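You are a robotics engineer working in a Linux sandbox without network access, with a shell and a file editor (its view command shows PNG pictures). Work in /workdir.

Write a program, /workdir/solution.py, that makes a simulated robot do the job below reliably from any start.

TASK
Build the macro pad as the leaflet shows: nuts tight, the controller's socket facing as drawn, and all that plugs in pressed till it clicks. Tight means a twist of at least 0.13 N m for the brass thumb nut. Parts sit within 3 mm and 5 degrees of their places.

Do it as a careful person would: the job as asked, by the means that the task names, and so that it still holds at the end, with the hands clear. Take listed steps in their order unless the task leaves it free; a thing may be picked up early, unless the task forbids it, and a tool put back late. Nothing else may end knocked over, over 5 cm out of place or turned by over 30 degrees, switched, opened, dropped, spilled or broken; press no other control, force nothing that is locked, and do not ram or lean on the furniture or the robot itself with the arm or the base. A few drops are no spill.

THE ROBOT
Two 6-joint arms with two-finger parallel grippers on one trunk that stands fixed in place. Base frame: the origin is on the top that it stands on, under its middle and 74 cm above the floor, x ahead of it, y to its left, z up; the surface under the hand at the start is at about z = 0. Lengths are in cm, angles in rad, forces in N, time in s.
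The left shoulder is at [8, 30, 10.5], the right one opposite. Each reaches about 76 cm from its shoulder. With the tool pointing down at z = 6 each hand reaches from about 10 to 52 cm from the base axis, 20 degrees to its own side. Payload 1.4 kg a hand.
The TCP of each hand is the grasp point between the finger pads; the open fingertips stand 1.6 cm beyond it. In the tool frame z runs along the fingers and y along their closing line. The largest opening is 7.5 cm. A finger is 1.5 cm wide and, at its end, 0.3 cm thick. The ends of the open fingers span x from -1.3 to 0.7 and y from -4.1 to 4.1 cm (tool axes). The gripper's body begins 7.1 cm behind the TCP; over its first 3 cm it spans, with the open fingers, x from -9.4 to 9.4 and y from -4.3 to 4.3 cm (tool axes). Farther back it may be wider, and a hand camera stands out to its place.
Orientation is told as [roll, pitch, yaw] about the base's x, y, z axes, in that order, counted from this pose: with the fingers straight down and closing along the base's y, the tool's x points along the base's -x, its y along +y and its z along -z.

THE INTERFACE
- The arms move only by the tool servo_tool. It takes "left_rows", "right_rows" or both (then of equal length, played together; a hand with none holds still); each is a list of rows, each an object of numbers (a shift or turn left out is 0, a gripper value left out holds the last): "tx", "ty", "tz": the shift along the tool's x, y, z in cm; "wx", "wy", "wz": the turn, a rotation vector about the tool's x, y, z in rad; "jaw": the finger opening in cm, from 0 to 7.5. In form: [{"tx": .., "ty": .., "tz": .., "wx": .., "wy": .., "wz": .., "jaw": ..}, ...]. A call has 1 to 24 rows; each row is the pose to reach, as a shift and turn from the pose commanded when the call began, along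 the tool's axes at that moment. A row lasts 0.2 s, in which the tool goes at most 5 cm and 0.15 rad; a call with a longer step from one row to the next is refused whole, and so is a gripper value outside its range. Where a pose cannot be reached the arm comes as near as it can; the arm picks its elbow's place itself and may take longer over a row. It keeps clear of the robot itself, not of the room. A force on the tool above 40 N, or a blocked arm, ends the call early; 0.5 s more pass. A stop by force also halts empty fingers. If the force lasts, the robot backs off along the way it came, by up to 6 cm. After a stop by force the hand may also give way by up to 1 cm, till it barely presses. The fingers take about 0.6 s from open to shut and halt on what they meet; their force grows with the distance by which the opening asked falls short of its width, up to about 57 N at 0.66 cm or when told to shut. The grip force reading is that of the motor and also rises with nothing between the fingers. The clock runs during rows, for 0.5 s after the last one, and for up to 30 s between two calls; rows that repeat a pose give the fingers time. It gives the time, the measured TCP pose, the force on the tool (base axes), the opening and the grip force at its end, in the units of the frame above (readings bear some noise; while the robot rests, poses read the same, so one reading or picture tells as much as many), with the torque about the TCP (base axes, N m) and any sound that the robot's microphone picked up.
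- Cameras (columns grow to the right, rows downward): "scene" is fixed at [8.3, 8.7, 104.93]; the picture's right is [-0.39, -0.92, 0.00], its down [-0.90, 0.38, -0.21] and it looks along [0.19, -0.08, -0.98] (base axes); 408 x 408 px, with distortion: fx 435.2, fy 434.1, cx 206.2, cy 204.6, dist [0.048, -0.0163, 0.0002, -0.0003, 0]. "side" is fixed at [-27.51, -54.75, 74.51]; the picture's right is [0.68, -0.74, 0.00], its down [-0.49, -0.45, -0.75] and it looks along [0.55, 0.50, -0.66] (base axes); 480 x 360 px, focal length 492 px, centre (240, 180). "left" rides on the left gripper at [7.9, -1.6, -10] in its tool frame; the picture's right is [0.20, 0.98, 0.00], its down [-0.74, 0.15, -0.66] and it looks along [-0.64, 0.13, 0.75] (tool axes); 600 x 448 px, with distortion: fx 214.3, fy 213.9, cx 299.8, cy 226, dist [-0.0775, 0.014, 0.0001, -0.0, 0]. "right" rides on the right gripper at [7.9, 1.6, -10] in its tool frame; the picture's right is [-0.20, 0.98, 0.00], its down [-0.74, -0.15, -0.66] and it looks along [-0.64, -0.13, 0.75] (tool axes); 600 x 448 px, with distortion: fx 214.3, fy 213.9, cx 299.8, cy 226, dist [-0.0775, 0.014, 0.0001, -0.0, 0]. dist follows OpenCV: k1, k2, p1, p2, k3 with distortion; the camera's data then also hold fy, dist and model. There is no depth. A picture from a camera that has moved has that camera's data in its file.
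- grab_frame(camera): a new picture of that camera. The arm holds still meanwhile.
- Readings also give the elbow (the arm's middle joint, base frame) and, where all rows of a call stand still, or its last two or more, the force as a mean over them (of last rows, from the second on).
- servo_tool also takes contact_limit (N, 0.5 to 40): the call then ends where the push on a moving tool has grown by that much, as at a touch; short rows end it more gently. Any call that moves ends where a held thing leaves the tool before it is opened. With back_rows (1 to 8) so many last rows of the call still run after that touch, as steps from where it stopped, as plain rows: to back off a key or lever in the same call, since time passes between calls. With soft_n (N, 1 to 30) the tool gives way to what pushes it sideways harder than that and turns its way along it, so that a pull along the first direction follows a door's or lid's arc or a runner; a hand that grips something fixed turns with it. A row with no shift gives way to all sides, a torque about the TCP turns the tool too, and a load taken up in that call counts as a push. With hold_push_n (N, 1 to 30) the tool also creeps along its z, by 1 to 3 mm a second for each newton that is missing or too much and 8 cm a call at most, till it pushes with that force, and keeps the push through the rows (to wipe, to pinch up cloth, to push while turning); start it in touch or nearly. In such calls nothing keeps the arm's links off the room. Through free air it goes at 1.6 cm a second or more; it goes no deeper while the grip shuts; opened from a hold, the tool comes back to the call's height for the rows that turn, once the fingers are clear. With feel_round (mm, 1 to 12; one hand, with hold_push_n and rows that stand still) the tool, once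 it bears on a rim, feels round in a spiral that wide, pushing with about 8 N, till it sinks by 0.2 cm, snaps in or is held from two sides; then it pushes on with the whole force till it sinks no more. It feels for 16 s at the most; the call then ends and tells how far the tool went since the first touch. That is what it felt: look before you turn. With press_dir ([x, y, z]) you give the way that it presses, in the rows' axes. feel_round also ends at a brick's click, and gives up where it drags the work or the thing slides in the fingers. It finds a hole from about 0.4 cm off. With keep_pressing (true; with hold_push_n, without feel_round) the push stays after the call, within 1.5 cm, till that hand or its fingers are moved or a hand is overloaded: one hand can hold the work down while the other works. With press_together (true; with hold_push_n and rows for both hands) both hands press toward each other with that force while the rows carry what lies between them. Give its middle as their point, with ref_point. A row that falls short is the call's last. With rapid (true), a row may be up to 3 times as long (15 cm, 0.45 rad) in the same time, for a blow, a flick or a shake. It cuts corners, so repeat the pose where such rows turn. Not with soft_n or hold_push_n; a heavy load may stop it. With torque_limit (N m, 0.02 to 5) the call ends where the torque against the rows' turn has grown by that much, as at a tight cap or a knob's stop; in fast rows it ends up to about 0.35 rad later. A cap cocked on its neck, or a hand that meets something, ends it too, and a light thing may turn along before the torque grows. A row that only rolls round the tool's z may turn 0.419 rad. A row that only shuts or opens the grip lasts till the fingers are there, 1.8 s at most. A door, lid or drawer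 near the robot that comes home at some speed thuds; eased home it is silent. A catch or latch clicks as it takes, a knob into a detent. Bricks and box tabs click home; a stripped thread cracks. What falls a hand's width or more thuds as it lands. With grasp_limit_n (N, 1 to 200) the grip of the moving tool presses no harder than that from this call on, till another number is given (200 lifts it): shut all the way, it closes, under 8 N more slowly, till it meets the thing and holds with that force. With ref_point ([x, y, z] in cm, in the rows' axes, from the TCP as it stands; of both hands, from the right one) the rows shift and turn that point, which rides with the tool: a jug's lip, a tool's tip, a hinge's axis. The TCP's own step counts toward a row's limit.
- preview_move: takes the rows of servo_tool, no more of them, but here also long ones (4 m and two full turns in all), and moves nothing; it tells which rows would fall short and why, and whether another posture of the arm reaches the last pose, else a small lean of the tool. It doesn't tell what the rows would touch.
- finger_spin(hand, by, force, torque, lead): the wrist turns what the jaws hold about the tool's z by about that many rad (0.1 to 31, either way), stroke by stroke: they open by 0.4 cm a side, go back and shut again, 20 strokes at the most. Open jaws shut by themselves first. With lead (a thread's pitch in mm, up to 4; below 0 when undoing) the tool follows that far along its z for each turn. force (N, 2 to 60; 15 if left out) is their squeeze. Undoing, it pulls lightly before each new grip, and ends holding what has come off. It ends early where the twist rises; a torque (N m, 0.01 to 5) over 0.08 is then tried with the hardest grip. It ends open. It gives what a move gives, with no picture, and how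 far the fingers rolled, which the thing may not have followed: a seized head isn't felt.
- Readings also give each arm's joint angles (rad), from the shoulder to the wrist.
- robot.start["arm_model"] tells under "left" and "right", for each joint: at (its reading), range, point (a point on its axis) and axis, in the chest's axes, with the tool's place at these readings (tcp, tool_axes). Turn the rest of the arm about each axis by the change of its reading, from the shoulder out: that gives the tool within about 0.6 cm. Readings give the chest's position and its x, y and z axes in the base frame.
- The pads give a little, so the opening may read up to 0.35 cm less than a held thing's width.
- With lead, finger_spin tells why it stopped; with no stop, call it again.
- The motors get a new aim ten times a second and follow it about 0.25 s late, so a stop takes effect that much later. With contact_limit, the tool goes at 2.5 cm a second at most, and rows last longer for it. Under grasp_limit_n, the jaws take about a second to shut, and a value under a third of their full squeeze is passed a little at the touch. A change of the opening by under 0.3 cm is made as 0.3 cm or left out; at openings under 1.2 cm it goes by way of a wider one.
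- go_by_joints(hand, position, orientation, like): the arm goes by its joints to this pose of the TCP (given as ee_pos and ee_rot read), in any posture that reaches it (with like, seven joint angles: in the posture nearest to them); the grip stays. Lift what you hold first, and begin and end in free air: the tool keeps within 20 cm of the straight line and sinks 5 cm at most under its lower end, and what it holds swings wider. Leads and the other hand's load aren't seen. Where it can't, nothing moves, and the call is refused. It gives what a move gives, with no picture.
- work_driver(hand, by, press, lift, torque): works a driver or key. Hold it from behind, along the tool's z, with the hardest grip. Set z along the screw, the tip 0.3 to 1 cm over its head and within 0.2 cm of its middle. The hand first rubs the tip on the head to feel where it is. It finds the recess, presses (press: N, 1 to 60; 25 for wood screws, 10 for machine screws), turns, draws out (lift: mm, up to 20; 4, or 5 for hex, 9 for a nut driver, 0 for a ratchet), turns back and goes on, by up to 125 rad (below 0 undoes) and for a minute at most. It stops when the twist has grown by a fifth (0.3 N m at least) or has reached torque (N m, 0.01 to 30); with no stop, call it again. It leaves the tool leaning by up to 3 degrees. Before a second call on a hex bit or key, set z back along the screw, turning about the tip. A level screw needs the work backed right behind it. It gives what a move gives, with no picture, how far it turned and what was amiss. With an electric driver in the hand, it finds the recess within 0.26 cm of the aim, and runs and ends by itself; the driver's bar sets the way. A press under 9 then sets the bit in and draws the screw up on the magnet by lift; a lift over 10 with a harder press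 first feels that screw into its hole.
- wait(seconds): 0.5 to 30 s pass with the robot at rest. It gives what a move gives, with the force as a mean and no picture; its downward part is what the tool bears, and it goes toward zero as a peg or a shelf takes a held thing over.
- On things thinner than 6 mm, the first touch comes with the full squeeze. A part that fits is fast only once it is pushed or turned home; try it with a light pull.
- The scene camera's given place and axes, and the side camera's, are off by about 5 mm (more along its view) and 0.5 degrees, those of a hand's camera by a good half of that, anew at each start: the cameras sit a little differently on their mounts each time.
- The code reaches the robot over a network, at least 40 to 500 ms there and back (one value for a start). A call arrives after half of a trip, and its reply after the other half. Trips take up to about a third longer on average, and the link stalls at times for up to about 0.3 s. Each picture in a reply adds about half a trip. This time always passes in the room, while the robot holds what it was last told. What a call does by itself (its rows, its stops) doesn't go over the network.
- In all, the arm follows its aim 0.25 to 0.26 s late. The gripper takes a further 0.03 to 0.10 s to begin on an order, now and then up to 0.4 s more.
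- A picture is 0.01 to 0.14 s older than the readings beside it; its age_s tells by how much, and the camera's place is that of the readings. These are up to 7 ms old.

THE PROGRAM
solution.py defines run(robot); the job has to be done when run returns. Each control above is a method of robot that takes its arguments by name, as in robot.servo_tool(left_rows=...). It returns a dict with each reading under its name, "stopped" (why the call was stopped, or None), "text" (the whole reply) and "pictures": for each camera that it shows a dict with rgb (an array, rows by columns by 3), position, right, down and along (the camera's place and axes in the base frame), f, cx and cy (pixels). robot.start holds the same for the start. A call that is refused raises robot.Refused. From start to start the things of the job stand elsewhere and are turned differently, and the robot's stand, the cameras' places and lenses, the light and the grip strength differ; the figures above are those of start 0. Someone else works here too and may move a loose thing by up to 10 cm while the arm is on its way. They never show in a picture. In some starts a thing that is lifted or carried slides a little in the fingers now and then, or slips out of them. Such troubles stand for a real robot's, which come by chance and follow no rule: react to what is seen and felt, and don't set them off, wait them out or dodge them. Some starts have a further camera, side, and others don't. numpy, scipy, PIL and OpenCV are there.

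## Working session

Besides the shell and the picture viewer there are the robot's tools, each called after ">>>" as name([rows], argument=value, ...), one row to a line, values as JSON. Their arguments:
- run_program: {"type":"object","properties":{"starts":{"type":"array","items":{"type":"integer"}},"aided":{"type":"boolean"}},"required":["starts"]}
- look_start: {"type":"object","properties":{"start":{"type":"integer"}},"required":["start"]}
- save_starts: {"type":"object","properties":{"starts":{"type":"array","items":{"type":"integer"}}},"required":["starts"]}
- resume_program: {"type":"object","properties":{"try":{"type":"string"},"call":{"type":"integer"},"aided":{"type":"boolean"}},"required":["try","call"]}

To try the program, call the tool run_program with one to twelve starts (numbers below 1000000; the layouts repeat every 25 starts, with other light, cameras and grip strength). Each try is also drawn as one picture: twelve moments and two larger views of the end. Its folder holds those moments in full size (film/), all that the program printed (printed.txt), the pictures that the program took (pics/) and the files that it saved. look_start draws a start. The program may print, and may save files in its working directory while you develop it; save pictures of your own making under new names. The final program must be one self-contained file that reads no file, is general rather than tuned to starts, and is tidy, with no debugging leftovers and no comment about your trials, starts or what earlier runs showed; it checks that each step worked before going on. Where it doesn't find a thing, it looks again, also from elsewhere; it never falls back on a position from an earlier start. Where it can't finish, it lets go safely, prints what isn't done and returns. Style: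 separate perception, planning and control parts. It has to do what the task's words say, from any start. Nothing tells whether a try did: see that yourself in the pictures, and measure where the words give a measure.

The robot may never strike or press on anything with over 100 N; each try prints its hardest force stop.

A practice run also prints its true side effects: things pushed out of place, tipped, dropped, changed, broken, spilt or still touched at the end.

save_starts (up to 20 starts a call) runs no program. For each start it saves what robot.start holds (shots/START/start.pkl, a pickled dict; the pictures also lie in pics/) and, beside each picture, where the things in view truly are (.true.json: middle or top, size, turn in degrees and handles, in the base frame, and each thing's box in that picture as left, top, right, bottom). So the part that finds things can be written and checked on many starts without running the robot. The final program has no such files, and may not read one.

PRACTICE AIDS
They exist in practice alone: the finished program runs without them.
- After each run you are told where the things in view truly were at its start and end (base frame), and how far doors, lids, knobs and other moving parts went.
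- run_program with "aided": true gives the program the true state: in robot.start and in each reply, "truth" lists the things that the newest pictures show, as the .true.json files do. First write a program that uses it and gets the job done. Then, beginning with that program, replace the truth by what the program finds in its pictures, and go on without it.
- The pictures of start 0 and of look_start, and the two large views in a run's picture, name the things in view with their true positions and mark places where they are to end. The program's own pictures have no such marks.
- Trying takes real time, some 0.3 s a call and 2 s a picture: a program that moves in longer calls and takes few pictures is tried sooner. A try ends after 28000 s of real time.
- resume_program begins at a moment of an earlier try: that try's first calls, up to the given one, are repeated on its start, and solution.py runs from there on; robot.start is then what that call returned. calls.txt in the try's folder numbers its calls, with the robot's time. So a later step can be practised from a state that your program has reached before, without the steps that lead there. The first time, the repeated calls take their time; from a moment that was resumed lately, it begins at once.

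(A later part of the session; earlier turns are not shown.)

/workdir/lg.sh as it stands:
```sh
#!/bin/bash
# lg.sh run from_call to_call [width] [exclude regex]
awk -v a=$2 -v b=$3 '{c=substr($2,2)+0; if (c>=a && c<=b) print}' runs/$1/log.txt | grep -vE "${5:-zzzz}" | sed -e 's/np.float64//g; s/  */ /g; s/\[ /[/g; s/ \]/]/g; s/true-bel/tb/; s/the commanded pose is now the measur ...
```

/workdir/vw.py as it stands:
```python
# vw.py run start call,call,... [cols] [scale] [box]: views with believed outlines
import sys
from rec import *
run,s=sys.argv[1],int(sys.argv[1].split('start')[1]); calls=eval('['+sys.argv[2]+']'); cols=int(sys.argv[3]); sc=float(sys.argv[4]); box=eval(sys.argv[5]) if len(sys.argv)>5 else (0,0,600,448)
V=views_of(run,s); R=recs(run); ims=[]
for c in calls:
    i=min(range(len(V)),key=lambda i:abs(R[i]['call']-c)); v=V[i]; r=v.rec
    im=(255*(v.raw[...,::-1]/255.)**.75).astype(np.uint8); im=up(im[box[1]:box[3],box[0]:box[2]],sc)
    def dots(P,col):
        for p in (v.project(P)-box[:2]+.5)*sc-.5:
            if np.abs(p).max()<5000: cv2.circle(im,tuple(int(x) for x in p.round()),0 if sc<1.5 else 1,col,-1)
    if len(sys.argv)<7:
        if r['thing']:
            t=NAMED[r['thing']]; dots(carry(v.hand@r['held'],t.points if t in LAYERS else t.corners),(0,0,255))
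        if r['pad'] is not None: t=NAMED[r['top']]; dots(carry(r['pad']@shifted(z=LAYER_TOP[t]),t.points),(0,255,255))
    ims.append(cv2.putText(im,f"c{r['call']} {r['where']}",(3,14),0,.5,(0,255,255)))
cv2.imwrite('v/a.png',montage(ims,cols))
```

View /workdir/runs/046_start3/film.png

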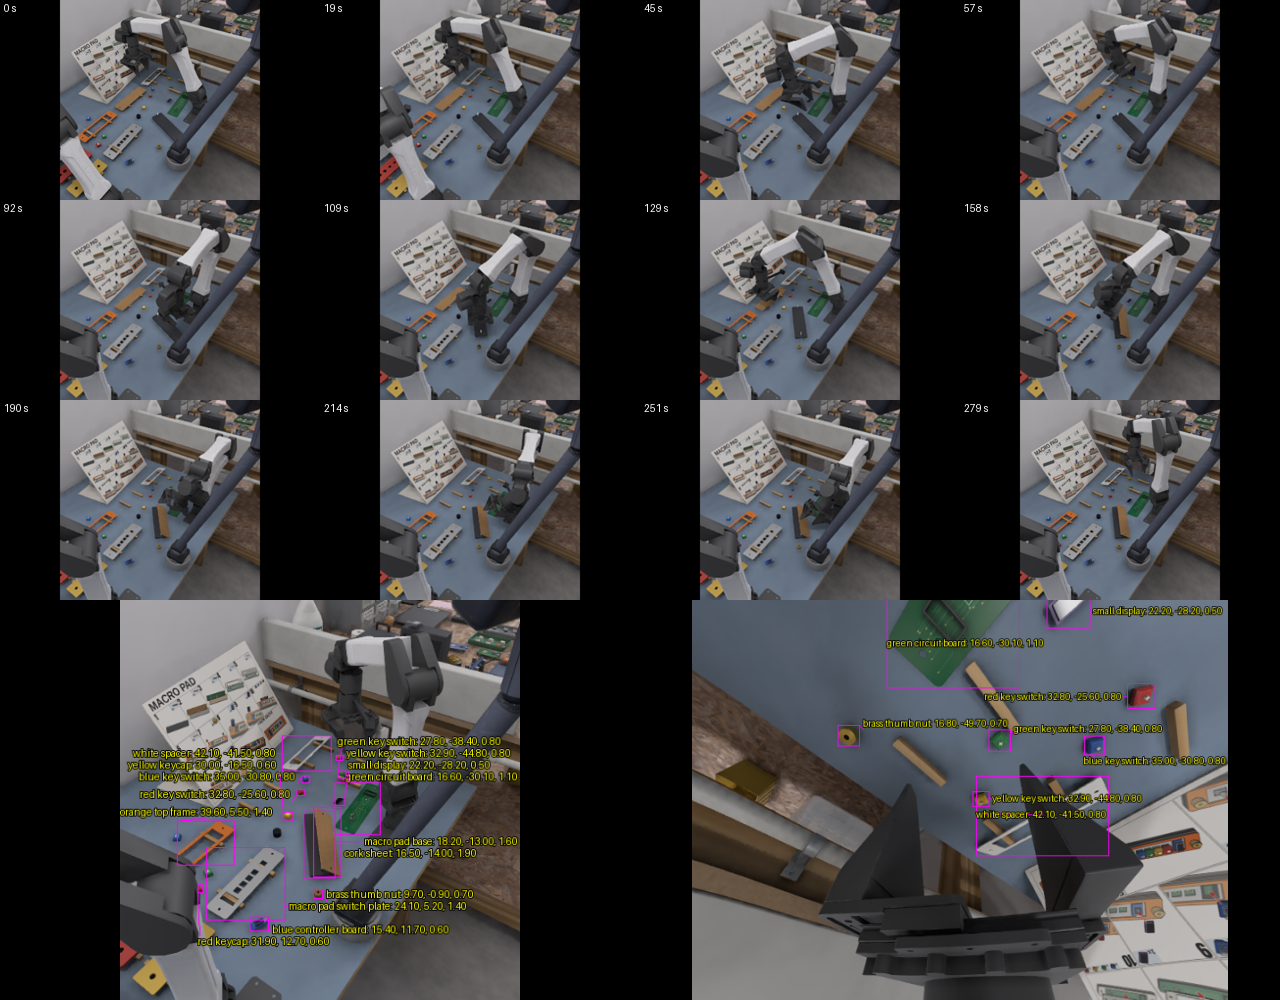

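```bash
cd /workdir && ./lg.sh 046_start4 255 620 190 "out of reach" | head -120
```

```text
 357.8 c255 in hand NO 105/192 [0.02 0.01 -0.08 0.04 0.08 0.17] tb [-0.11 0.38 0.] dy-1 tilt1
 357.8 c255 pad 157/159 good=True [-0. -0. -0.12 -0.01]
 362.8 c260 in hand NO 105/191 [0.01 0.01 -0.09 0.34 1.92 0.16] tb [-0.08 0.37 0.1] dy0 tilt2
 368.4 c261 wiggle [-0.11 -0.06 -0.84 0.1 0.52 0.52] w5.54 gf12.7 F[-1.4, -0.7, 2.9]
 368.4 c262 in hand NO 105/192 [0.02 0.01 -0.08 0.28 0.5 0.07] tb [-0.15 0.29 0.09] dy-0 tilt1
 374.0 c263 wiggle [-0.08 -0.07 -0.85 0.1 0.74 0.52] w5.54 gf12.2 F[-0.4, -1.0, 5.3]
 375.2 c264 thread False (0, 0) [-0.21 0.15 2.73 -0.14 0.66 0.17] w5.54 gf12.8 F[-0.1, 0.6, -1.9]
 376.6 c266 in hand NO 98/195 [0.03 0. -0.03 0.17 -0.52 0.2] tb [-0.11 0.37 0.01] dy0 tilt2
 376.6 c266 pad 155/158 good=True [-0.02 -0.02 -0.15 0.02]
 385.9 c270 wiggle [-0.18 0.01 -0.74 0.04 0.76 0.23] w5.54 gf12.8 F[-0.1, -1.0, -0.9]
 386.9 c272 in hand NO 103/192 [0.03 0.01 -0.09 0.07 0.29 0.02] tb [-0.15 0.28 0.07] dy-0 tilt1
 392.5 c273 wiggle [-0.08 -0.06 -0.79 0.5 0.75 0.46] w5.54 gf13.1 F[0.0, -0.9, 2.8]
 392.5 c274 in hand NO 102/192 [0.03 0.01 -0.06 -0.28 -0.25 0.03] tb [-0.16 0.3 0.04] dy-0 tilt1
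 398.1 c275 wiggle [-0.08 -0.06 -0.8 0.28 0.8 0.58] w5.54 gf13.3 F[-1.3, -1.0, 3.5]
 399.3 c276 thread False (0, 0) [-0.22 -0.14 2.79 0.09 0.93 0.23] w5.54 gf13.0 F[0.1, -0.1, -0.2]
 400.7 c278 in hand NO 101/193 [0.04 0. -0.02 0.41 -1.54 0.02] tb [-0.13 0.41 -0.04] dy-0 tilt2
 400.7 c278 pad 157/158 good=True [-0. -0. -0.11 0.04]
 410.2 c282 wiggle [-0.07 -0.03 -0.78 0.28 0.8 0.5] w5.54 gf13.1 F[-0.4, -0.4, 1.0]
 411.1 c284 in hand NO 99/193 [0.04 0.01 -0.07 -0.55 -0.57 0.11] tb [-0.18 0.33 0.06] dy-0 tilt0
 416.8 c285 wiggle [-0.05 -0.03 -0.81 0.39 1.13 0.62] w5.54 gf12.5 F[-0.3, -0.8, 4.0]
 416.8 c286 in hand NO 99/191 [0.05 0.01 -0.07 -0.05 -2.3 0.07] tb [-0.17 0.33 0.06] dy-0 tilt1
 422.4 c287 wiggle [-0.02 -0.05 -0.8 0.51 1.58 0.63] w5.54 gf12.7 F[-1.0, 0.0, 3.9]
 423.5 c288 thread False (0.2, 0) [0.16 0.21 2.74 0.6 0.81 0.39] w5.54 gf12.4 F[-1.4, -1.0, -2.9]
 424.9 c290 in hand NO 89/194 [-0.01 0. 0.01 0.19 -3.07 0.12] tb [-0.16 0.35 0.06] dy-0 tilt4
 424.9 c290 pad 159/160 good=True [-0.02 0.04 -0.11 -0.01]
 435.9 c296 wiggle [-0.16 0.04 -0.57 0.48 0.13 0.32] w5.54 gf12.4 F[-0.5, -0.3, -0.5]
 436.9 c298 in hand NO 100/193 [0.04 0.01 -0.11 0.16 0.64 0.13] tb [-0.15 0.27 0.12] dy-0 tilt1
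 442.5 c299 wiggle [-0.12 -0. -0.78 0.54 0.35 0.43] w5.54 gf13.1 F[-0.2, -1.8, 2.8]
 442.5 c300 in hand NO 103/193 [0.04 0.02 -0.12 0.23 0.71 0.1] tb [-0.21 0.25 0.03] dy-0 tilt2
 448.1 c301 wiggle [-0.16 0.03 -0.77 0.53 -0.26 0.2] w5.54 gf12.6 F[-0.3, -0.5, 1.3]
 449.2 c302 thread False (-0.2, 0) [-0.23 0.07 2.79 0.23 -0.08 0.02] w5.54 gf13.0 F[0.0, 0.5, -2.2]
 450.6 c304 in hand NO 102/194 [0.04 0. -0.1 0.17 0.73 0.11] tb [-0.19 0.41 0.03] dy-1 tilt1
 450.6 c304 pad 158/159 good=True [-0.01 0.03 -0.12 -0.]
 461.6 c310 wiggle [0.05 0.33 -0.11 0.75 -0.03 0.2] w5.54 gf12.3 F[-2.3, -0.8, 6.0]
 467.0 c311 wiggle [-0.1 0.08 -0.58 0.12 -0.37 -0.1] w5.54 gf13.1 F[0.6, 1.0, -1.0]
 468.0 c313 in hand NO 107/193 [0.02 0.02 -0.19 -0.32 3.39 0.28] tb [-0.12 0.39 0.13] dy-1 tilt3
 473.6 c314 wiggle [-0.09 -0.02 -0.82 -0.03 0.12 0.48] w5.54 gf13.0 F[-1.7, -1.0, 3.6]
 473.6 c315 in hand NO 107/193 [0.02 0.02 -0.19 -0.32 3.98 0.32] tb [-0.2 0.29 0.17] dy-0 tilt4
 479.3 c316 wiggle [-0.09 0.03 -0.83 -0.43 0.35 0.31] w5.54 gf13.0 F[-0.4, -1.4, 1.2]
 480.5 c317 thread False (0, 0.2) [-0.02 0.2 2.92 -0.05 0.03 0.19] w5.54 gf13.1 F[0.3, 0.3, -1.0]
 481.9 c319 in hand NO 107/193 [0.02 0.01 -0.19 -0.49 3.51 0.29] tb [-0.14 0.31 0.09] dy0 tilt3
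 481.9 c319 pad 156/156 good=True [-0.05 0.01 -0.12 0.02]
 486.9 c324 in hand NO 98/192 [0.04 0.01 -0.13 -0.04 0.15 0.15] tb [-0.09 0.38 0.15] dy0 tilt1
 492.6 c325 wiggle [-0.12 -0.03 -0.78 0.59 0.41 0.31] w5.54 gf13.1 F[-0.1, -0.3, 4.0]
 492.6 c326 in hand NO 99/192 [0.04 0.02 -0.15 0.53 -0.18 0.11] tb [-0.19 0.24 0.13] dy-0 tilt1
 498.2 c327 wiggle [-0.11 -0.07 -0.77 0.88 0.52 0.43] w5.54 gf13.2 F[-0.3, -2.1, 2.4]
 499.4 c328 thread False (0, -0.2) [-0.3 -0.18 2.65 0.08 1.15 0.03] w5.54 gf12.5 F[-0.3, -1.3, -0.7]
 499.4 c328 TROUBLE the top frame does not go over the posts [   'lay', 'lower']
 499.4 c328 held [24.14 -38.16 4.7] y-90 t1.2 tb [-0.14 0.26 0.05] dy-1 tilt1 w5.54 gf12.5 F[-0.3, -1.3, -0.7]
 499.4 c328 put top frame [6. -53. 0.3] y-90 t0.0
 507.9 c335 put [5.96 -53.01 0.3] y-90 t0.0 tb [-0.26 0.51 0.05] dy-1 tilt0
 507.9 c335 take top frame [5.86 -52.96 0.3] y-90 t0.0 right cost 0.7 yaw 0 at [0. 0. 1.26] pitch 0 fit=True touch=True
 509.7 c337 confirm [0.03 0.1 -0.05 -0.6 -0.1 0.28] tb [-0.26 0.49 0.09] dy-1 tilt0 []
 522.2 c351 in hand ok 193/198 [0. 0.03 -0. -0.89 0.16 0.09] tb [-0.21 0.37 0.02] dy-1 tilt1
 522.2 c351 taken w5.54 gf9.5 F[0.2, -0.3, 0.2] held [-0.05 0.03 -0.07 0.89 0.16 -0.09] tb [-0.21 0.38 0.02] dy-1 tilt1
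 524.8 c353 in hand NO 102/197 [0.01 -0. -0.09 -1.37 -0.2 -0.] tb [-0.14 0.37 0.04] dy-0 tilt1
 524.8 c353 pad 189/190 good=True [-0.04 0.02 -0.12 0.11]
 536.0 c359 wiggle [-0.11 0.01 -0.78 0.29 0.24 -0.] w5.54 gf10.2 F[0.4, -0.6, -0.7]
 537.0 c361 in hand NO 99/197 [0.01 0.01 -0.05 0.05 0.28 -0.12] tb [-0.15 0.26 0.04] dy0 tilt1
 542.6 c362 wiggle [-0.19 0.05 -1.07 0.29 0.35 0.23] w5.54 gf9.4 F[0.2, -0.7, -0.4]
 542.6 c363 in hand NO 101/197 [0.01 0.01 -0.06 0.34 -0.24 -0.16] tb [-0.19 0.27 0.02] dy-0 tilt1
 548.3 c364 wiggle [-0.07 -0. -1.11 0.24 0.64 -0.11] w5.54 gf9.8 F[0.6, 0.1, -1.4]
 549.5 c365 thread False (0, 0) [-0.11 0.12 3.06 0.56 0.59 -0.17] w5.54 gf9.2 F[-0.6, 0.8, -1.5]
 551.0 c367 in hand NO 102/198 [0.01 -0. -0.13 -1.66 -0.47 -0.09] tb [-0.19 0.31 -0.03] dy-1 tilt1
 551.0 c367 pad 187/188 good=True [-0.04 0.02 -0.13 0.17]
 555.8 c372 in hand NO 100/195 [0.01 0.01 -0.06 0.13 -0.6 -0.16] tb [-0.18 0.22 -0.] dy-0 tilt1
 561.4 c373 wiggle [-0.1 -0.01 -1.31 0.18 0.63 0.1] w5.54 gf9.4 F[-1.1, -0.3, -0.1]
 561.4 c374 in hand NO 101/195 [0.02 0.01 -0.02 0.66 -0.95 -0.14] tb [-0.13 0.25 -0.04] dy-0 tilt1
 567.0 c375 wiggle [-0.15 0.02 -1.33 0.18 0.97 0.22] w5.54 gf9.5 F[0.7, -0.3, -0.3]
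 568.4 c376 thread False (0, 0) [-0.06 0.17 3.16 0.34 0.87 -0.01] w5.54 gf9.9 F[0.2, 0.2, -1.9]
 569.8 c378 in hand NO 99/198 [0.02 -0.01 -0.08 -1.43 -1.04 0.] tb [-0.08 0.45 0.02] dy0 tilt1
 569.8 c378 pad 189/190 good=True [0.03 -0.04 -0.14 -0.02]
 580.7 c384 wiggle [-0.07 -0.04 -0.49 0.36 1.14 -0.01] w5.54 gf9.4 F[0.5, 0.0, -1.0]
 581.7 c386 in hand NO 99/195 [0.01 0.01 -0.05 0.64 -1.05 -0.16] tb [-0.14 0.3 0.] dy0 tilt1
 587.3 c387 wiggle [-0.02 -0.04 -0.85 0.48 1.65 -0.05] w5.54 gf9.1 F[1.2, -0.3, -0.2]
 587.3 c388 in hand NO 103/196 [0.02 0.01 -0.05 0.41 -1.76 -0.18] tb [-0.1 0.33 0.] dy0 tilt0
 593.0 c389 wiggle [0.01 -0.03 -0.77 0.54 1.93 -0.11] w5.54 gf9.7 F[-0.8, 0.4, -0.1]
 594.1 c390 thread False (0.2, 0) [0.29 0.17 3.14 0.69 1.15 -0.17] w5.54 gf9.4 F[0.3, -0.4, -1.3]
 595.6 c392 in hand NO 95/196 [0.07 -0.01 -0.06 -0.88 -2.82 -0.05] tb [-0.06 0.39 -0.04] dy0 tilt4
 595.6 c392 pad 190/190 good=True [0.05 -0.01 -0.14 -0.07]
 601.9 c399 in hand NO 98/195 [0.08 0.01 -0.05 0.39 -2.69 -0.16] tb [-0.18 0.37 -0.] dy0 tilt3
 607.6 c400 wiggle [-0.1 -0.01 -1.06 0.86 0.47 0.] w5.54 gf9.8 F[-0.7, -0.1, -1.3]
 607.6 c401 in hand NO 102/195 [0.03 0.01 -0.07 -0.07 -1.52 -0.13] tb [-0.12 0.26 0.01] dy-1 tilt1
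 613.2 c402 wiggle [-0.19 -0.01 -1.19 0.63 0.47 -0.] w5.54 gf9.7 F[-0.6, -0.4, -0.4]
 614.4 c403 thread False (-0.2, 0) [-0.2 -0.05 3.13 0.56 0.48 -0.06] w5.54 gf8.9 F[0.1, -0.8, -1.1]
 615.8 c405 in hand NO 100/198 [0.03 -0.01 -0.08 -0.63 -0.91 -0.02] tb [-0.13 0.37 0.06] dy0 tilt1
 615.8 c405 pad 158/159 good=True [0.04 -0.03 -0.16 -0.06]
 626.7 c411 wiggle [-0.14 0.13 -0.18 0.63 0.59 -0.17] w5.54 gf9.7 F[-1.1, -0.7, 0.7]
 632.1 c412 wiggle [-0.06 0.06 -0.68 0.06 0.24 -0.01] w5.54 gf9.1 F[-0.8, -0.5, 0.5]
 633.1 c414 in hand NO 107/198 [-0. 0.01 -0.12 1.04 3.16 0.01] tb [-0.21 0.4 0.04] dy0 tilt4
 638.7 c415 wiggle [-0.04 0. -1.07 -0.1 0.91 0.23] w5.54 gf9.4 F[-0.8, 0.4, -1.4]
 638.7 c416 in hand NO 105/197 [0.02 0.01 -0.11 0.69 0.88 -0.03] tb [-0.14 0.32 0.12] dy-0 tilt2
 644.4 c417 wiggle [-0.08 0.05 -1.09 -0.33 1.02 0.23] w5.54 gf9.3 F[-1.0, 0.1, 0.4]
 645.5 c418 thread False (0, 0.2) [0.03 0.41 3.17 0.39 0.59 0.11] w5.54 gf8.9 F[-1.3, 0.2, -1.6]
 647.0 c420 in hand NO 103/199 [0.03 -0. -0.19 -1.29 0.15 0.07] tb [-0.11 0.41 0.06] dy-1 tilt1
 647.0 c420 pad 190/190 good=True [0.01 -0.01 -0.15 -0.08]
 656.2 c424 wiggle [-0.12 -0.16 -0.71 0.29 0.63 -0.05] w5.54 gf9.1 F[0.3, -0.3, 1.0]
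 657.2 c426 in hand NO 88/201 [-0.01 0. -0.09 -0.37 -4.72 0.32] tb [-0.14 0.32 0.08] dy-1 tilt4
 662.8 c427 wiggle [-0.14 -0.06 -1.26 0.58 0.74 0.3] w5.54 gf10.0 F[-0.3, -0.7, -1.4]
 662.8 c428 in hand NO 99/198 [0.04 0.01 -0.09 0.08 -2.04 0.1] tb [-0.17 0.22 0.01] dy-0 tilt1
 668.5 c429 wiggle [-0.1 -0.05 -1.17 0.87 1.02 0.25] w5.54 gf9.6 F[0.0, -0.5, -1.3]
 669.9 c430 thread False (0, -0.2) [-0.29 -0.2 3.06 0.17 1.25 0.25] w5.54 gf9.4 F[-1.4, 0.9, -1.7]
 669.9 c430 TROUBLE the top frame does not go over the posts [   'lay', 'lower']
 669.9 c430 held [24.13 -38.17 5.11] y-90 t1.3 tb [-0.13 0.27 0.04] dy-0 tilt1 w5.54 gf9.4 F[-1.4, 0.9, -1.7]
 669.9 c430 put top frame [6. -53. 0.3] y-90 t0.0
 678.4 c437 put [6.06 -52.98 0.3] y-90 t0.0 tb [-0.26 0.48 0.05] dy-0 tilt0
 678.4 c437 take top frame [6.03 -52.91 0.3] y-90 t0.0 right cost 1.2 yaw 0 at [1.6 0. 1.26] pitch 0 fit=True touch=True
 680.3 c439 confirm [0.02 -0.07 0.01 -0.07 -0.17 -0.16] tb [-0.16 0.42 0.04] dy0 tilt0 []
 691.4 c451 in hand ok 178/178 [-0.06 0.03 -0.02 -0.45 0.19 -0.25] tb [-0.28 0.39 -0.06] dy-0 tilt0
 691.4 c451 taken w5.54 gf10.7 F[0.1, 0.1, -2.0] held [0.09 0.03 -0.03 0.45 0.19 0.25] tb [-0.28 0.39 -0.06] dy-0 tilt0
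 694.2 c453 in hand NO 106/179 [0.03 -0.01 0.03 -0.09 0.17 0.05] tb [-0.11 0.34 -0.01] dy0 tilt0
 694.2 c453 pad 141/141 good=True [-0.1 -0.03 -0.14 0.18]
 698.8 c458 in hand NO 99/178 [0.03 0. -0.03 -0.42 -0.08 -0.03] tb [-0.18 0.33 -0.03] dy-0 tilt1
 704.4 c459 wiggle [-0.09 -0.04 -1.14 -0.06 0.23 0.33] w5.54 gf10.7 F[-0.7, 0.2, -1.1]
 704.4 c460 in hand NO 95/179 [-0.01 0. -0.04 -0.5 -1.11 0.03] tb [-0.19 0.27 -0.01] dy-0 tilt1
 710.1 c461 wiggle [-0.12 -0.01 -1.13 0.33 0.35 0.23] w5.54 gf10.1 F[-1.0, -0.1, -0.9]
 711.4 c462 thread False (0, 0) [-0.28 -0.12 3.01 -0.07 0.64 0.17] w5.54 gf11.0 F[-1.1, 0.9, -2.1]
 712.8 c464 in hand NO 98/179 [-0. -0.04 -0.02 -3.03 -1.3 0.2] tb [-0.09 0.34 -0.02] dy-0 tilt2
 712.8 c464 pad 137/138 good=True [-0.02 -0. -0.15 0.12]
 717.5 c469 in hand NO 95/180 [-0.01 0.01 0.03 0.1 -1.87 0.09] tb [-0.13 0.3 -0.03] dy0 tilt2
```

```bash
cd /workdir && cat src/32_plates.py; python3 vw.py 046_start4 "255,260" 2 1.0
```

```text
# ================================================================ perception: plates

TONE_BLUR = np.array([0.12, 0.04, 0.04], np.float32)
PALE = ("grey", "white")      # shades that can be taken for one another
LEANS = ((0, 0), (0.25, 0), (-0.25, 0), (0, 0.1), (0, -0.1))      # about u and v, to start from
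EDGE_MIX = np.array([[0.33, 0.33, 0.33], [1.0, 0, -0.85], [-0.6, 1.1, -0.5]], np.float32).T


def likeness(tone, *shades):
    """How well tones match any of these shades, from 0 to 1."""
    ranges = [np.array(SHADES[shade], np.float32).T for shade in shades]
    beyond = [np.maximum(np.maximum(low - tone, tone - high), 0) / TONE_BLUR for low, high in ranges]
    return np.exp(-0.5 * np.min([(far * far).sum(-1) for far in beyond], 0))


def steps_along(profiles, width):
    """At each place of the profiles, the mean over the samples before it less that over those after it."""
    kernel = np.r_[np.ones(width), 0, -np.ones(width)].astype(np.float32) / width
    return cv2.filter2D(profiles, -1, kernel[None], borderType=cv2.BORDER_REPLICATE)


def trace_rims(view, thing, frame, reach):
    """Looks for a thing's rims within reach (pixels) of where its pose puts them.

    Gives, for the samples that the view shows: how the pose moves each across its rim, how far it
    is from the rim in the picture, that distance's spread (infinite where no rim is seen).
    """
    to_camera = inverse(view.camera) @ frame

    def seen(local):
        return view.lens.project(carry(to_camera, local))

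    points, across, flank, vague = thing.outline(seen, reach >= 4)
    pixels = seen(points)
    keep = view.shows(pixels, 3) if len(points) else np.zeros(0, bool)
    if keep.sum() < 4:
        return np.zeros((0, 6)), np.zeros(0), np.zeros(0)
    points, pixels, across, flank, vague = (values[keep] for values in (points, pixels, across, flank, vague))

    pitch = 0.5 if reach < 4 else 1.0
    offsets = np.arange(-math.ceil(reach / pitch) - 4, math.ceil(reach / pitch) + 5) * pitch
    line = pixels[:, None] + across[:, None] * offsets[:, None]
    rgb = sample(view.rgb, line)
    step = steps_along(likeness(tones(rgb), *thing.shades), 4)
    if reach < 4:
        slope = np.linalg.norm(steps_along(rgb @ EDGE_MIX, 1), axis=-1)
        worth = slope * np.clip(cv2.dilate(step, np.ones((1, 5))) / 0.3, 0, 1) / 3.0
    else:
        worth = step * 3.0 * np.exp(-0.5 * (offsets / reach) ** 2)
    worth = worth * view.shows(line, 2)
    rows, best = np.arange(len(worth)), worth[:, 4:-4].argmax(1) + 4
    before, peak, after = (worth[rows, best + i] for i in (-1, 0, 1))
    found = (peak > 1.0) & (peak >= before) & (peak >= after)
    gaps = offsets[best] + pitch * 0.5 * (before - after) / np.minimum(before - 2 * peak + after, -1e-6)
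    spreads = (0.3 + 1.0 / np.maximum(peak, 1.0) + 1.2 * flank) if reach < 4 else reach / 4 + flank / 2
    moves = np.stack([((seen(points + 1e-3 * axis) - pixels) * across).sum(1) / 1e-3 for axis in np.eye(3)], 1)
    return np.hstack([moves, np.cross(points, moves)]), np.where(found, gaps, 0), np.where(found, spreads * vague, np.inf)


def rim_equations(effect, gaps, spreads, prior_firm, prior_pull):
    """Normal equations of the rim samples, with those that disagree with the rest weighed down."""
    step = np.zeros(6)
    for _ in range(4):
        weights = 1 / (spreads ** 2 + (gaps - effect @ step) ** 2)
        weights *= 1 / (1 + ((gaps - effect @ step) / (3 * spreads)) ** 2)
        firm, pull = effect.T @ (effect * weights[:, None]), -effect.T @ (weights * gaps)
        step = -np.linalg.solve(firm + prior_firm, pull + prior_pull)
    agreeing = np.isfinite(spreads) & (np.abs(gaps - effect @ step) < 2 * spreads)
    return firm, pull, step, agreeing


class Fit:
    """The pose near a guess at which a thing's rims best match some views."""

    def __init__(self, views, thing, guess, spread, reaches):
        self.frame, prior = guess, np.diag(np.asarray(spread, float) ** -2)
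        for reach in reaches:
            traces = [trace_rims(view, thing, self.frame, reach) for view in views]
            effect, gaps, spreads = (np.concatenate(part) for part in zip(*traces))
            prior_pull = prior @ twist_of(inverse(guess) @ self.frame)
            self.firm, pull, step, agreeing = rim_equations(effect, gaps, spreads, prior, prior_pull)
            self.frame = self.frame @ twisted(step)
        self.pull = pull + self.firm @ step
        self.agreeing, self.shown = int(agreeing.sum()), len(agreeing)      # how many samples agree, and of how many
        crosswise = agreeing[np.abs(effect[:, 0]) > np.abs(effect[:, 1])]
        self.anchored = crosswise.sum() >= 3                                # whether they fix its place lengthwise
        self.good = self.anchored and self.agreeing >= 25 and agreeing.mean() > 0.45 and crosswise.mean() >= 0.35
        self.refuted = self.shown >= 50 and agreeing.mean() < (0.3 if self.anchored else 0.55)


class Sighting(Fit):
    """What one view tells about a plate's pose relative to its camera."""

    def __init__(self, view, plate, guess, spread):
        super().__init__([view], plate, guess, spread * np.array([1, 1, 1, 0.12, 0.08, 0.08]), (8, 5, 3, 2, 2))
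        self.view, self.relative = view, inverse(view.camera) @ self.frame
        into_plate = adjoint(inverse(self.frame) @ view.hand)
        noise = into_plate @ np.diag(VIEW_NOISE ** 2) @ into_plate.T
        loosen = np.linalg.inv(np.eye(6) + self.firm @ noise)
        self.firm, self.pull = loosen @ self.firm, loosen @ self.pull

    def linearised(self, frame):
        gap = twist_of(inverse(self.view.camera @ self.relative) @ frame)
        weight = 1 / (1 + gap @ self.firm @ gap / 12)
        return weight * self.firm, weight * (self.firm @ gap + self.pull)


def match_plate(plate, grid, evidence):
    """The level poses (x, y, yaw) at which a plate best covers the evidence for it, with their scores."""
    span = np.arange(-28, 29) * grid.step
    x, y = np.meshgrid(span, span, indexing="ij")
    best, turns = np.full(grid.shape, -9.0, np.float32), np.zeros(grid.shape)
    for yaw in np.arange(0, 2 * math.pi / plate.turns, math.pi / 36):
        u, v = x * math.cos(yaw) + y * math.sin(yaw), y * math.cos(yaw) - x * math.sin(yaw)
        top = plate.covers(u, v)
        beside = ~top & (np.abs(u) < HALF_LENGTH + 1.0) & (np.abs(v) < HALF_WIDTH + 1.0)
        kernel = top / top.sum() - 0.8 * beside / beside.sum()
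        score = cv2.filter2D(evidence, -1, kernel.astype(np.float32), borderType=cv2.BORDER_CONSTANT)
        turns[score > best] = yaw
        best = np.maximum(best, score)
    peaks = np.argwhere((best == cv2.dilate(best, np.ones((13, 13)))) & (best > 0.2))
    found = [(float(best[i, j]), (grid.x[i, j], grid.y[i, j], turns[i, j])) for i, j in peaks]
    return sorted(found, reverse=True)


def best_views(views, frame, count):
    """The views that show most of a plate, and most sharply."""
    marks = carry(frame, [(u, v, 0) for u in (-10, -5, 0, 5, 10) for v in (-2.8, 2.8)])
    worth = [(np.minimum(view.sharpness(marks), 12) * view.shows(view.project(marks), 4)).sum() for view in views]
    return [views[i] for i in np.argsort(worth)[::-1][:count] if worth[i] > 20]


def lift_plate(views, plate, place, height):
    """A plate's full pose from its level pose in a mosaic, and the share of its rims that is seen."""
    level = flat_pose(place[0], place[1], height, place[2])
    views, fits = best_views(views, level, 5), []
    for lean in LEANS if views else ():
        fit = Fit(views, plate, level @ twisted([0, 0, 0, *lean, 0]), [2, 2, 0.7, 0.15, 0.08, 0.2], (12, 10, 7, 5, 3, 3))
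        fits.append((fit.agreeing / max(fit.shown, 60) * (1.0 if fit.anchored else 0.4), fit.frame))
        if fits[-1][0] > 0.8:
            break
    share, frame = max(fits, key=lambda fit: fit[0], default=(0.0, level))
    return share, frame @ HALF_TURN if plate.turns == 1 and facing(views, plate, frame) < 0 else frame


def facing(views, plate, frame):
    """Above 0 if the views show a plate's ends where this pose puts them, below 0 if they are the other way round."""
    looks = []
    for turned in (frame @ HALF_TURN, frame):
        seen = [(view, view.project(carry(turned, plate.telltales))) for view in views]
        alike = [likeness(sample(view.tones, pixels), *plate.shades)[view.shows(pixels)] for view, pixels in seen]
        looks.append(np.concatenate(alike + [[0.5]]).mean())
    return looks[0] - looks[1]


def over(thing, frame, points, margin):
    """Which points lie over or under a thing, and how far above its frame's plane."""
    local = carry(inverse(frame), points)
    return (np.abs(local[..., :2]) < thing.half_sizes + margin).all(-1), local[..., 2]


def plate_matches(views, plate, allowed, height, covers):
    """Poses at about this height at which the views show a plate, perhaps partly under others; each with a score."""
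    def hidden(points):
        return np.any([over(other, frame, points, 0.3)[0] for other, frame in covers] + [np.zeros(points.shape[:-1], bool)], 0)

    grid = Grid(0.4, (-8, 60), (-92, 40))
    rgb, worth = mosaic(views, grid, height)
    evidence = (likeness(tones(rgb), *plate.shades) * (worth > 1) * allowed(grid.x, grid.y)).astype(np.float32)
    evidence[hidden(grid.points(height))] = 0.25
    matches = [(score, place) for score, place in match_plate(plate, grid, evidence)
               if hidden(carry(flat_pose(*place[:2], height, place[2]), plate.points)).mean() < 0.8]
    for score, place in matches[:3]:
        if score > 0.5 * matches[0][0]:
            share, frame = lift_plate(views, plate, place, height)
            in_sight = max(1 - hidden(carry(frame, plate.points)).mean(), 0.35)
            yield min(share / in_sight, 1.0) + 0.5 * score, frame


def find_plate(views, plate, allowed, known, refuted, fallen):
    """A plate's pose, or None if the views do not show it.

    It may lie partly under the known plates, and on top of them if it has fallen.  Poses that a
    close look has refuted count less.
    """
    def mistaken(frame):
        alike = [other for thing, other in known if thing.shades[0] in PALE and plate.shades[0] in PALE]
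        return any(distance(frame, other) < 0.6 and abs(wrapped(yaw_of(frame) - yaw_of(other), math.pi)) < 0.08
                   and frame[2, 3] < other[2, 3] + 0.15 for other in alike)

    fits = list(plate_matches(views, plate, allowed, plate.thickness + (0 if plate is BASE else STICK_TOP), known))
    for height in (plate.thickness, 1.6, 2.9) if fallen else ():
        if max((score for score, _ in fits), default=0) < 1.15:
            fits += [(score, frame) for score, frame in plate_matches(views, plate, allowed, height, ()) if not mistaken(frame)]
    fits = [(score - 0.15 * sum(distance(frame, old) < 0.8 for old in refuted), frame) for score, frame in fits]
    return max([(0.85, None)] + fits, key=lambda fit: fit[0])[1]
```

View /workdir/v/a.png

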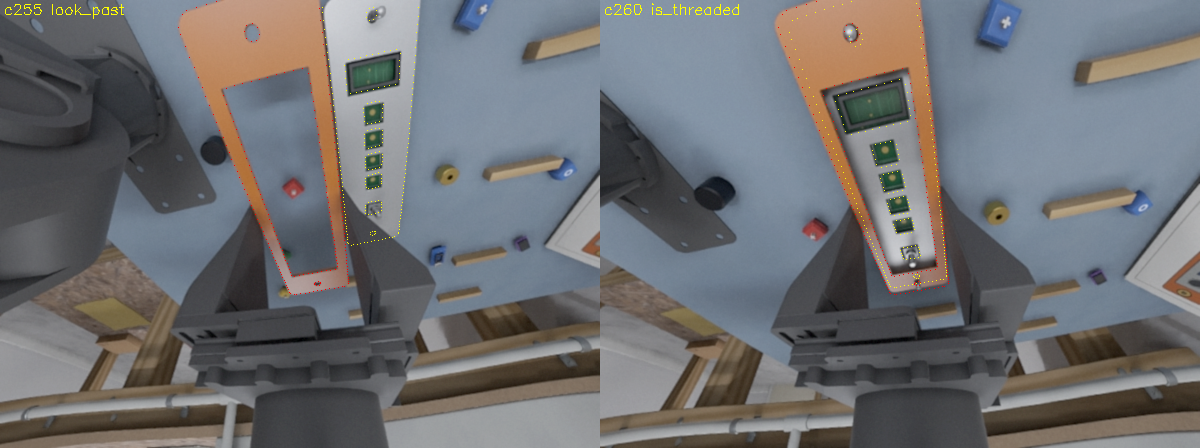

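```bash
cd /workdir && cat src/40_scene.py; grep -n "SHADES" -A16 src/25_kit.py | head -40; grep -n "def tones" -A10 src/*.py
```

```text
# ================================================================ perception: the whole table

ON_PAD = np.array([0.2, 0.2, 0.05, 0.003, 0.003, 0.01])      # how far the pad may be from where it was last seen


def table_end(views):
    """The y at which the table ends on the right, as far as the right hand has seen it."""
    grid = Grid(1.0, (0, 48), (-110, -28))
    rgb, worth = mosaic([view for view in views if view.body.side == "right"], grid, 0.0)
    seen = worth > 0.8
    share = (table_like(tones(rgb)) & seen).sum(0) / np.maximum(seen.sum(0), 8)
    bare = np.convolve(share, np.ones(3) / 3, "same") < 0.15
    return float(grid.y[0, np.nonzero(bare[:-1])[0].max(initial=0)] + 2)


def lies_at(frame, place):
    """Whether a plate seen at this pose lies flat at that place."""
    gap = twist_of(inverse(place) @ frame)
    return norm(gap[:2]) < 0.4 and gap[2] < 0.3 and norm(gap[3:]) < 0.04


class Scene:
    """All that the views have told about the table."""

    def __init__(self, bodies):
        self.atlas = Atlas(bodies)
        self.views = []              # those that tell where the table is bare
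        self.marks = {}              # plate: Landmark, for the plates that lie open to view
        self.finds = []              # what looks like loose small parts
        self.last_seen = {}          # thing: pose, for things that are lost
        self.unsteady = set()        # parts that may have toppled
        self.refuted = collections.defaultdict(list)      # plate: poses at which a close look did not show it
        self.top = None              # the pad's highest layer so far
        self.pad_in_top = None       # the pad's frame, whose origin is the middle of its foot, in that layer's
        self.table_end = -40.0       # y of the table's right edge; other furniture stands beyond it
        self.kit_end = 40.0          # y beyond which things belong to another job
        self.leaflets = np.array([(47.0, y) for y in range(-100, 60, 2)])      # points along the leaflets' feet

    @property
    def pad(self):
        return levelled(self.marks[self.top].frame @ self.pad_in_top, 0)

    def in_kit(self, x, y, slack=0.0):
        return (x > -3) & (x < 62) & (y > self.table_end) & (y < self.kit_end + slack)

    def calibrate(self, views):
        """Finds the arms' errors and the plates in the views of a first survey."""
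        self.views, self.atlas.views = list(views), list(views)
        for body in self.atlas.bodies:
            body.mount = shifted(*camera_shift([view for view in views if view.body is body])) @ body.mount
        for view in views:
            view.update()
            view.mask_robot()
        self.atlas.settle_ties(tie_points(views))
        self.table_end = table_end(views)
        for _ in range(2):
            for plate in (TOP_FRAME, SWITCH_PLATE, BOARD, SPACER, CORK, BASE):
                if plate not in self.marks or not self.marks[plate].sightings:
                    self.marks.pop(plate, None)
                    self.find_plate(plate, views)
                if plate is TOP_FRAME and plate in self.marks:
                    self.kit_end = self.marks[plate].frame[1, 3] + 14
            for plate, mark in self.marks.items():
                sightings = [Sighting(view, plate, mark.frame, 0.3) for view in best_views(views, mark.frame, 12)]
                mark.sightings = [sighting for sighting in sightings if sighting.good]
            self.atlas.settle(4)
        self.take_stock(views)

    def take_stock(self, views):
        """Finds the small parts and the leaflets in the views of a whole survey."""
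        self.views, self.finds = list(views), []
        grid = Grid(1.0, (43, 64), (self.table_end + 2, 50))
        points = grid.points(0.3)
        blocked = (~self.vacant(points) & (self.heights(points, 1.0) == 0)).astype(np.uint8)
        blocked = cv2.morphologyEx(blocked, cv2.MORPH_CLOSE, np.ones((3, 3)))
        blocked = cv2.morphologyEx(blocked, cv2.MORPH_OPEN, np.ones((9, 15)))
        blocked[-1] = 1
        self.leaflets = np.c_[grid.x[blocked.argmax(0), 0] - 1.0, grid.y[0]]
        self.find_parts(PARTS, views)

    def find_plate(self, plate, views, slack=0.0):
        known = [(other, mark.frame) for other, mark in self.marks.items()]
        frame = find_plate(views, plate, lambda x, y: self.in_kit(x, y, slack) & (x < 54), known, self.refuted[plate],
                           plate in self.last_seen)
        if frame is not None:
            self.note(plate, turned_like(plate, frame, self.last_seen[plate]) if plate in self.last_seen else frame)

    def find_parts(self, parts, views, near=None):
        def allowed(x, y):
            printed = x > np.interp(y, *self.leaflets.T[::-1]) + 4      # on a leaflet
            return ~printed & (self.in_kit(x, y) if near is None else self.in_kit(x, y, 10) & (np.hypot(x - near[0, 3], y - near[1, 3]) < 14))

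        for view in views:
            self.mask_pad(view)
        shades = sorted({part.shades[0] for part in parts} | ({"black"} if DISPLAY in parts else set()))
        fresh = find_parts(views, shades, allowed, [part for part in parts if part.toppled and part in self.unsteady])
        self.finds = fresh + [old for old in self.finds if all(distance(old.frame, new.frame) > 1.4 for new in fresh)]

    def search(self, thing, views, near):
        """Looks for a lost thing in these views, near a place or everywhere."""
        if thing in LAYERS:
            self.find_plate(thing, views, 10.0)
        else:
            self.find_parts((thing,), views, near)

    def note(self, plate, frame):
        """Takes a plate as a landmark from now on."""
        heights = (plate.thickness,) if plate is BASE else (plate.thickness, STICK_TOP + plate.thickness)
        self.marks[plate] = Landmark(frame, (LAYER_TOP[plate],) if plate is self.top else heights)
        self.atlas.landmarks.append(self.marks[plate])

    def note_top(self, plate, frame, pad):
        """Takes a plate as the pad's highest layer."""
        self.marks.pop(self.top, None)
        self.top, self.pad_in_top = plate, inverse(levelled(frame, LAYER_TOP[plate])) @ pad
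        self.note(plate, frame)

    def note_laid(self, plate, frame, pad, view):
        """Takes a plate as the pad's highest layer if the view shows it at this pose; False if it does not."""
        sighting = Sighting(view, plate, frame, 0.3)
        if not sighting.good or not lies_at(sighting.frame, frame):
            return False
        seen = levelled(sighting.frame, frame[2, 3])
        self.note_top(plate, seen, blend(pad, seen @ inverse(frame) @ pad, 0.5))
        return True

    def expect(self, thing, frame):
        """Notes that a thing has been put at this pose; one that may topple has to be looked at again."""
        self.last_seen[thing.whole] = frame
        if thing in LAYERS:
            self.note(thing, frame)
        elif not thing.whole.toppled:
            self.finds.append(Find(thing, 1.0, frame))

    def lose(self, thing, frame):
        """Forgets that a thing is at this pose."""
        self.last_seen[thing.whole] = frame
        self.marks.pop(thing, None)
        self.finds = [find for find in self.finds if find.part.whole is not thing.whole or distance(find.frame, frame) > 1.4]

    def finds_of(self, part):
        """What looks like a part, upright or toppled, the likeliest first."""
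        return sorted((find for find in self.finds if find.part.whole is part), key=lambda find: -find.score)

    def sure_finds(self, part):
        """The likeliest of those, as many as the kit has of the part."""
        return self.finds_of(part)[:2 if part is NUT else 1]

    def whereabouts(self, thing):
        """A thing's pose; None if it is not known."""
        if thing in LAYERS:
            return self.marks[thing].frame if thing in self.marks else None
        return next((find.frame for find in self.finds_of(thing)), None)

    def hindrance(self, thing):
        """What has to be moved before a thing can be taken: a plate that lies on it, or its own toppled form; or None."""
        if thing in LAYERS:
            return self.lying_on(thing)
        form = self.finds_of(thing)[0].part
        return None if form is thing else form

    def confirm(self, thing, frame, view):
        """A thing's pose as a close view shows it; None if it is not where it was thought to be."""
        if thing in LAYERS:
            sighting = Sighting(view, thing, frame, 0.3)
            if sighting.good and (thing.turns > 1 or facing([view], thing, sighting.frame) > -0.15):
                return sighting.frame
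            self.refuted[thing].append(frame)
            self.lose(thing, frame)
            return None
        self.lose(thing, frame)
        self.unsteady |= {thing} & {DISPLAY}
        self.find_parts((thing.whole,), [view], frame)
        upright = thing in PARTS
        near = [turned_like(thing, find.frame, frame) for find in self.finds_of(thing.whole) if (find.part in PARTS) == upright]
        weights = np.repeat([1, 4 if upright else 2], 3)
        return next((seen for seen in near if norm(twist_of(inverse(frame) @ seen) * weights) < 1.0), None)

    def add(self, view):
        """Takes in a new view."""
        self.views.append(view)
        self.atlas.views.append(view)
        for plate, mark in self.marks.items():
            if best_views([view], mark.frame, 1):
                sighting = Sighting(view, plate, mark.frame, 0.2)
                if sighting.good:
                    mark.sightings.append(sighting)
        self.atlas.settle(1)
        for old in self.atlas.views[-20:-1]:
            old.forget()
        for old in self.atlas.views[:-20]:
            old.retire()

    def pad_in(self, view):
        """The pad's frame as a view shows it, and whether it shows that well; None if the pad is not where it was."""
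        frame = self.marks[self.top].frame
        fit = Fit([view], self.top, frame, ON_PAD, (6, 4, 3, 2, 2))
        if fit.refuted:
            self.lose(self.top, frame)
            return None, False
        if fit.good and norm(twist_of(inverse(frame) @ fit.frame) * [1, 1, 0, 0, 0, 8]) > 0.3:
            self.note(self.top, fit.frame)
        return levelled(fit.frame, fit.frame[2, 3]) @ self.pad_in_top, fit.good

    def mask_pad(self, view):
        if self.top in self.marks:
            view.mask_solid(carry(self.pad, np.vstack([slab(HALF_LENGTH + 0.2, HALF_WIDTH + 0.2, 0, LAYER_TOP[self.top]),
                                                       slab(POST_U + 1, 1.5, PAD_TOP)])))

    def things(self):
        """Each thing whose pose is known, with that pose."""
        return ([(plate, mark.frame) for plate, mark in self.marks.items()]
                + [(find.part, find.frame) for part in PARTS for find in self.sure_finds(part)])

    def heights(self, points, margin, but=()):
        """How high the known things, but for these, reach within a margin of these points."""
        tops = np.zeros(points.shape[:-1])
        for thing, frame in self.things():
            if thing not in but:
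                inside, above = over(thing, frame, points, margin)
                if inside.any():
                    tops = np.maximum(tops, inside * (self._pad_heights(points, margin) if thing is self.top else
                                                      points[..., 2] - above + thing.relief(carry(inverse(frame), points), margin)))
        return tops

    def _pad_heights(self, points, margin):
        local = carry(inverse(self.pad), points)
        tops = [LAYER_TOP[plate] + plate.relief(local, margin) for plate in LAYERS[:LAYERS.index(self.top) + 1]]
        return np.max(tops + [PAD_TOP * (np.abs(local[..., 1]) < 1.8 + margin) * (self.top is TOP_FRAME)], 0)

    def lying_on(self, plate):
        """The loose plate that lies on this one, if there is any."""
        points = carry(self.marks[plate].frame, [(u, v, 0) for u in np.linspace(-9.8, 9.8, 21) for v in (-2.6, 0, 2.6)])
        for other, mark in self.marks.items():
            inside, above = over(other, mark.frame, points, 0.0)
            if other not in (plate, self.top) and inside.any() and np.median(above[inside]) < 0:
                return other
        return None

    def vacant(self, points):
        """Whether some view sees bare table through each of these points."""
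        return np.any([view.ground_at(points) == BARE for view in self.views], 0)

    def occupied(self, points, thing, frame):
        """Whether some view sees something through each of these points that is not this thing."""
        seen = np.zeros(points.shape[:-1], bool)
        levels = np.linspace(0, frame[2, 3] + thing.relief(np.zeros(3), 20.0), 4)
        for view in self.views:
            eye = view.camera[:3, 3]
            own = [over(thing, frame, eye + (points - eye) * (level - eye[2]) / (points[..., 2:] - eye[2]), 0.3)[0] for level in levels]
            seen |= (view.ground_at(points) == TAKEN) & ~np.any(own, 0)
        return seen


11:SHADES = {
12-    "grey": ((-1.0, 0.45), (0.11, 0.24), (-0.05, 0.03)),
13-    "white": ((0.05, 1.2), (0.14, 0.33), (-0.04, 0.04)),
14-    "cork": ((-0.6, 0.4), (0.62, 0.95), (0.0, 0.11)),
15-    "orange": ((-0.6, 0.4), (1.0, 1.9), (-0.1, 0.14)),
16-    "board": ((-1.3, 0.4), (-0.3, 0.25), (0.17, 1.0)),
17-    "black": ((-3.0, -0.85), (-0.2, 0.35), (-0.12, 0.1)),
18-    "neutral": ((-3.0, 2.0), (0.12, 0.3), (-0.13, 0.04)),
19-    "glare": ((0.6, 2.0), (0.15, 1.2), (-0.05, 0.3)),
20-    "red": ((-1.3, 0.8), (0.55, 1.7), (-0.7, -0.15)),
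21-    "yellow": ((-1.2, 0.9), (0.6, 1.7), (0.15, 0.6)),
22-    "green": ((-1.4, 0.6), (-0.15, 0.25), (0.22, 0.8)),
23-    "blue": ((-1.4, 0.5), (-1.3, -0.25), (-0.16, 0.08)),
24-    "sheen": ((-1.4, 0.9), (-1.3, -0.17), (-0.16, 0.06)),
25-    "purple": ((-1.5, 0.3), (-0.2, 0.17), (-0.6, -0.13)),
26-}
27-NEUTRAL = np.array([0.0, 0.1, 0.0])      # between the table and what has no colour
src/30_view.py:54:def tones(rgb):
src/30_view.py-55-    """Brightness, warmth (red over blue) and greenness, as logarithms; the table's are all 0."""
src/30_view.py-56-    r, g, b = np.moveaxis(np.log((rgb + 10) / (TABLE_RGB + 10).astype(np.float32)), -1, 0)
src/30_view.py-57-    return np.stack([(r + g + b) / 3, r - b, g - (r + b) / 2], -1)
src/30_view.py-58-
src/30_view.py-59-
src/30_view.py-60-def hue(rgb):
src/30_view.py-61-    """Blueness and greenness, as logarithms."""
src/30_view.py-62-    r, g, b = np.moveaxis(np.log(rgb), -1, 0)
src/30_view.py-63-    return np.stack([b - r, g - (r + b) / 2], -1)
src/30_view.py-64-
--
src/30_view.py:136:    def tones(self):
src/30_view.py-137-        return tones(cv2.GaussianBlur(self.rgb, (0, 0), 0.7))
src/30_view.py-138-
src/30_view.py-139-    @functools.cached_property
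src/30_view.py-140-    def clearance(self):
src/30_view.py-141-        """Each pixel's distance from the gripper and from the picture's border."""
src/30_view.py-142-        framed = cv2.copyMakeBorder(self.free, 1, 1, 1, 1, cv2.BORDER_CONSTANT, value=0)
src/30_view.py-143-        return cv2.distanceTransform(framed, cv2.DIST_L2, 3)[1:-1, 1:-1]
src/30_view.py-144-
src/30_view.py-145-    @functools.cached_property
src/30_view.py-146-    def ground(self):
```

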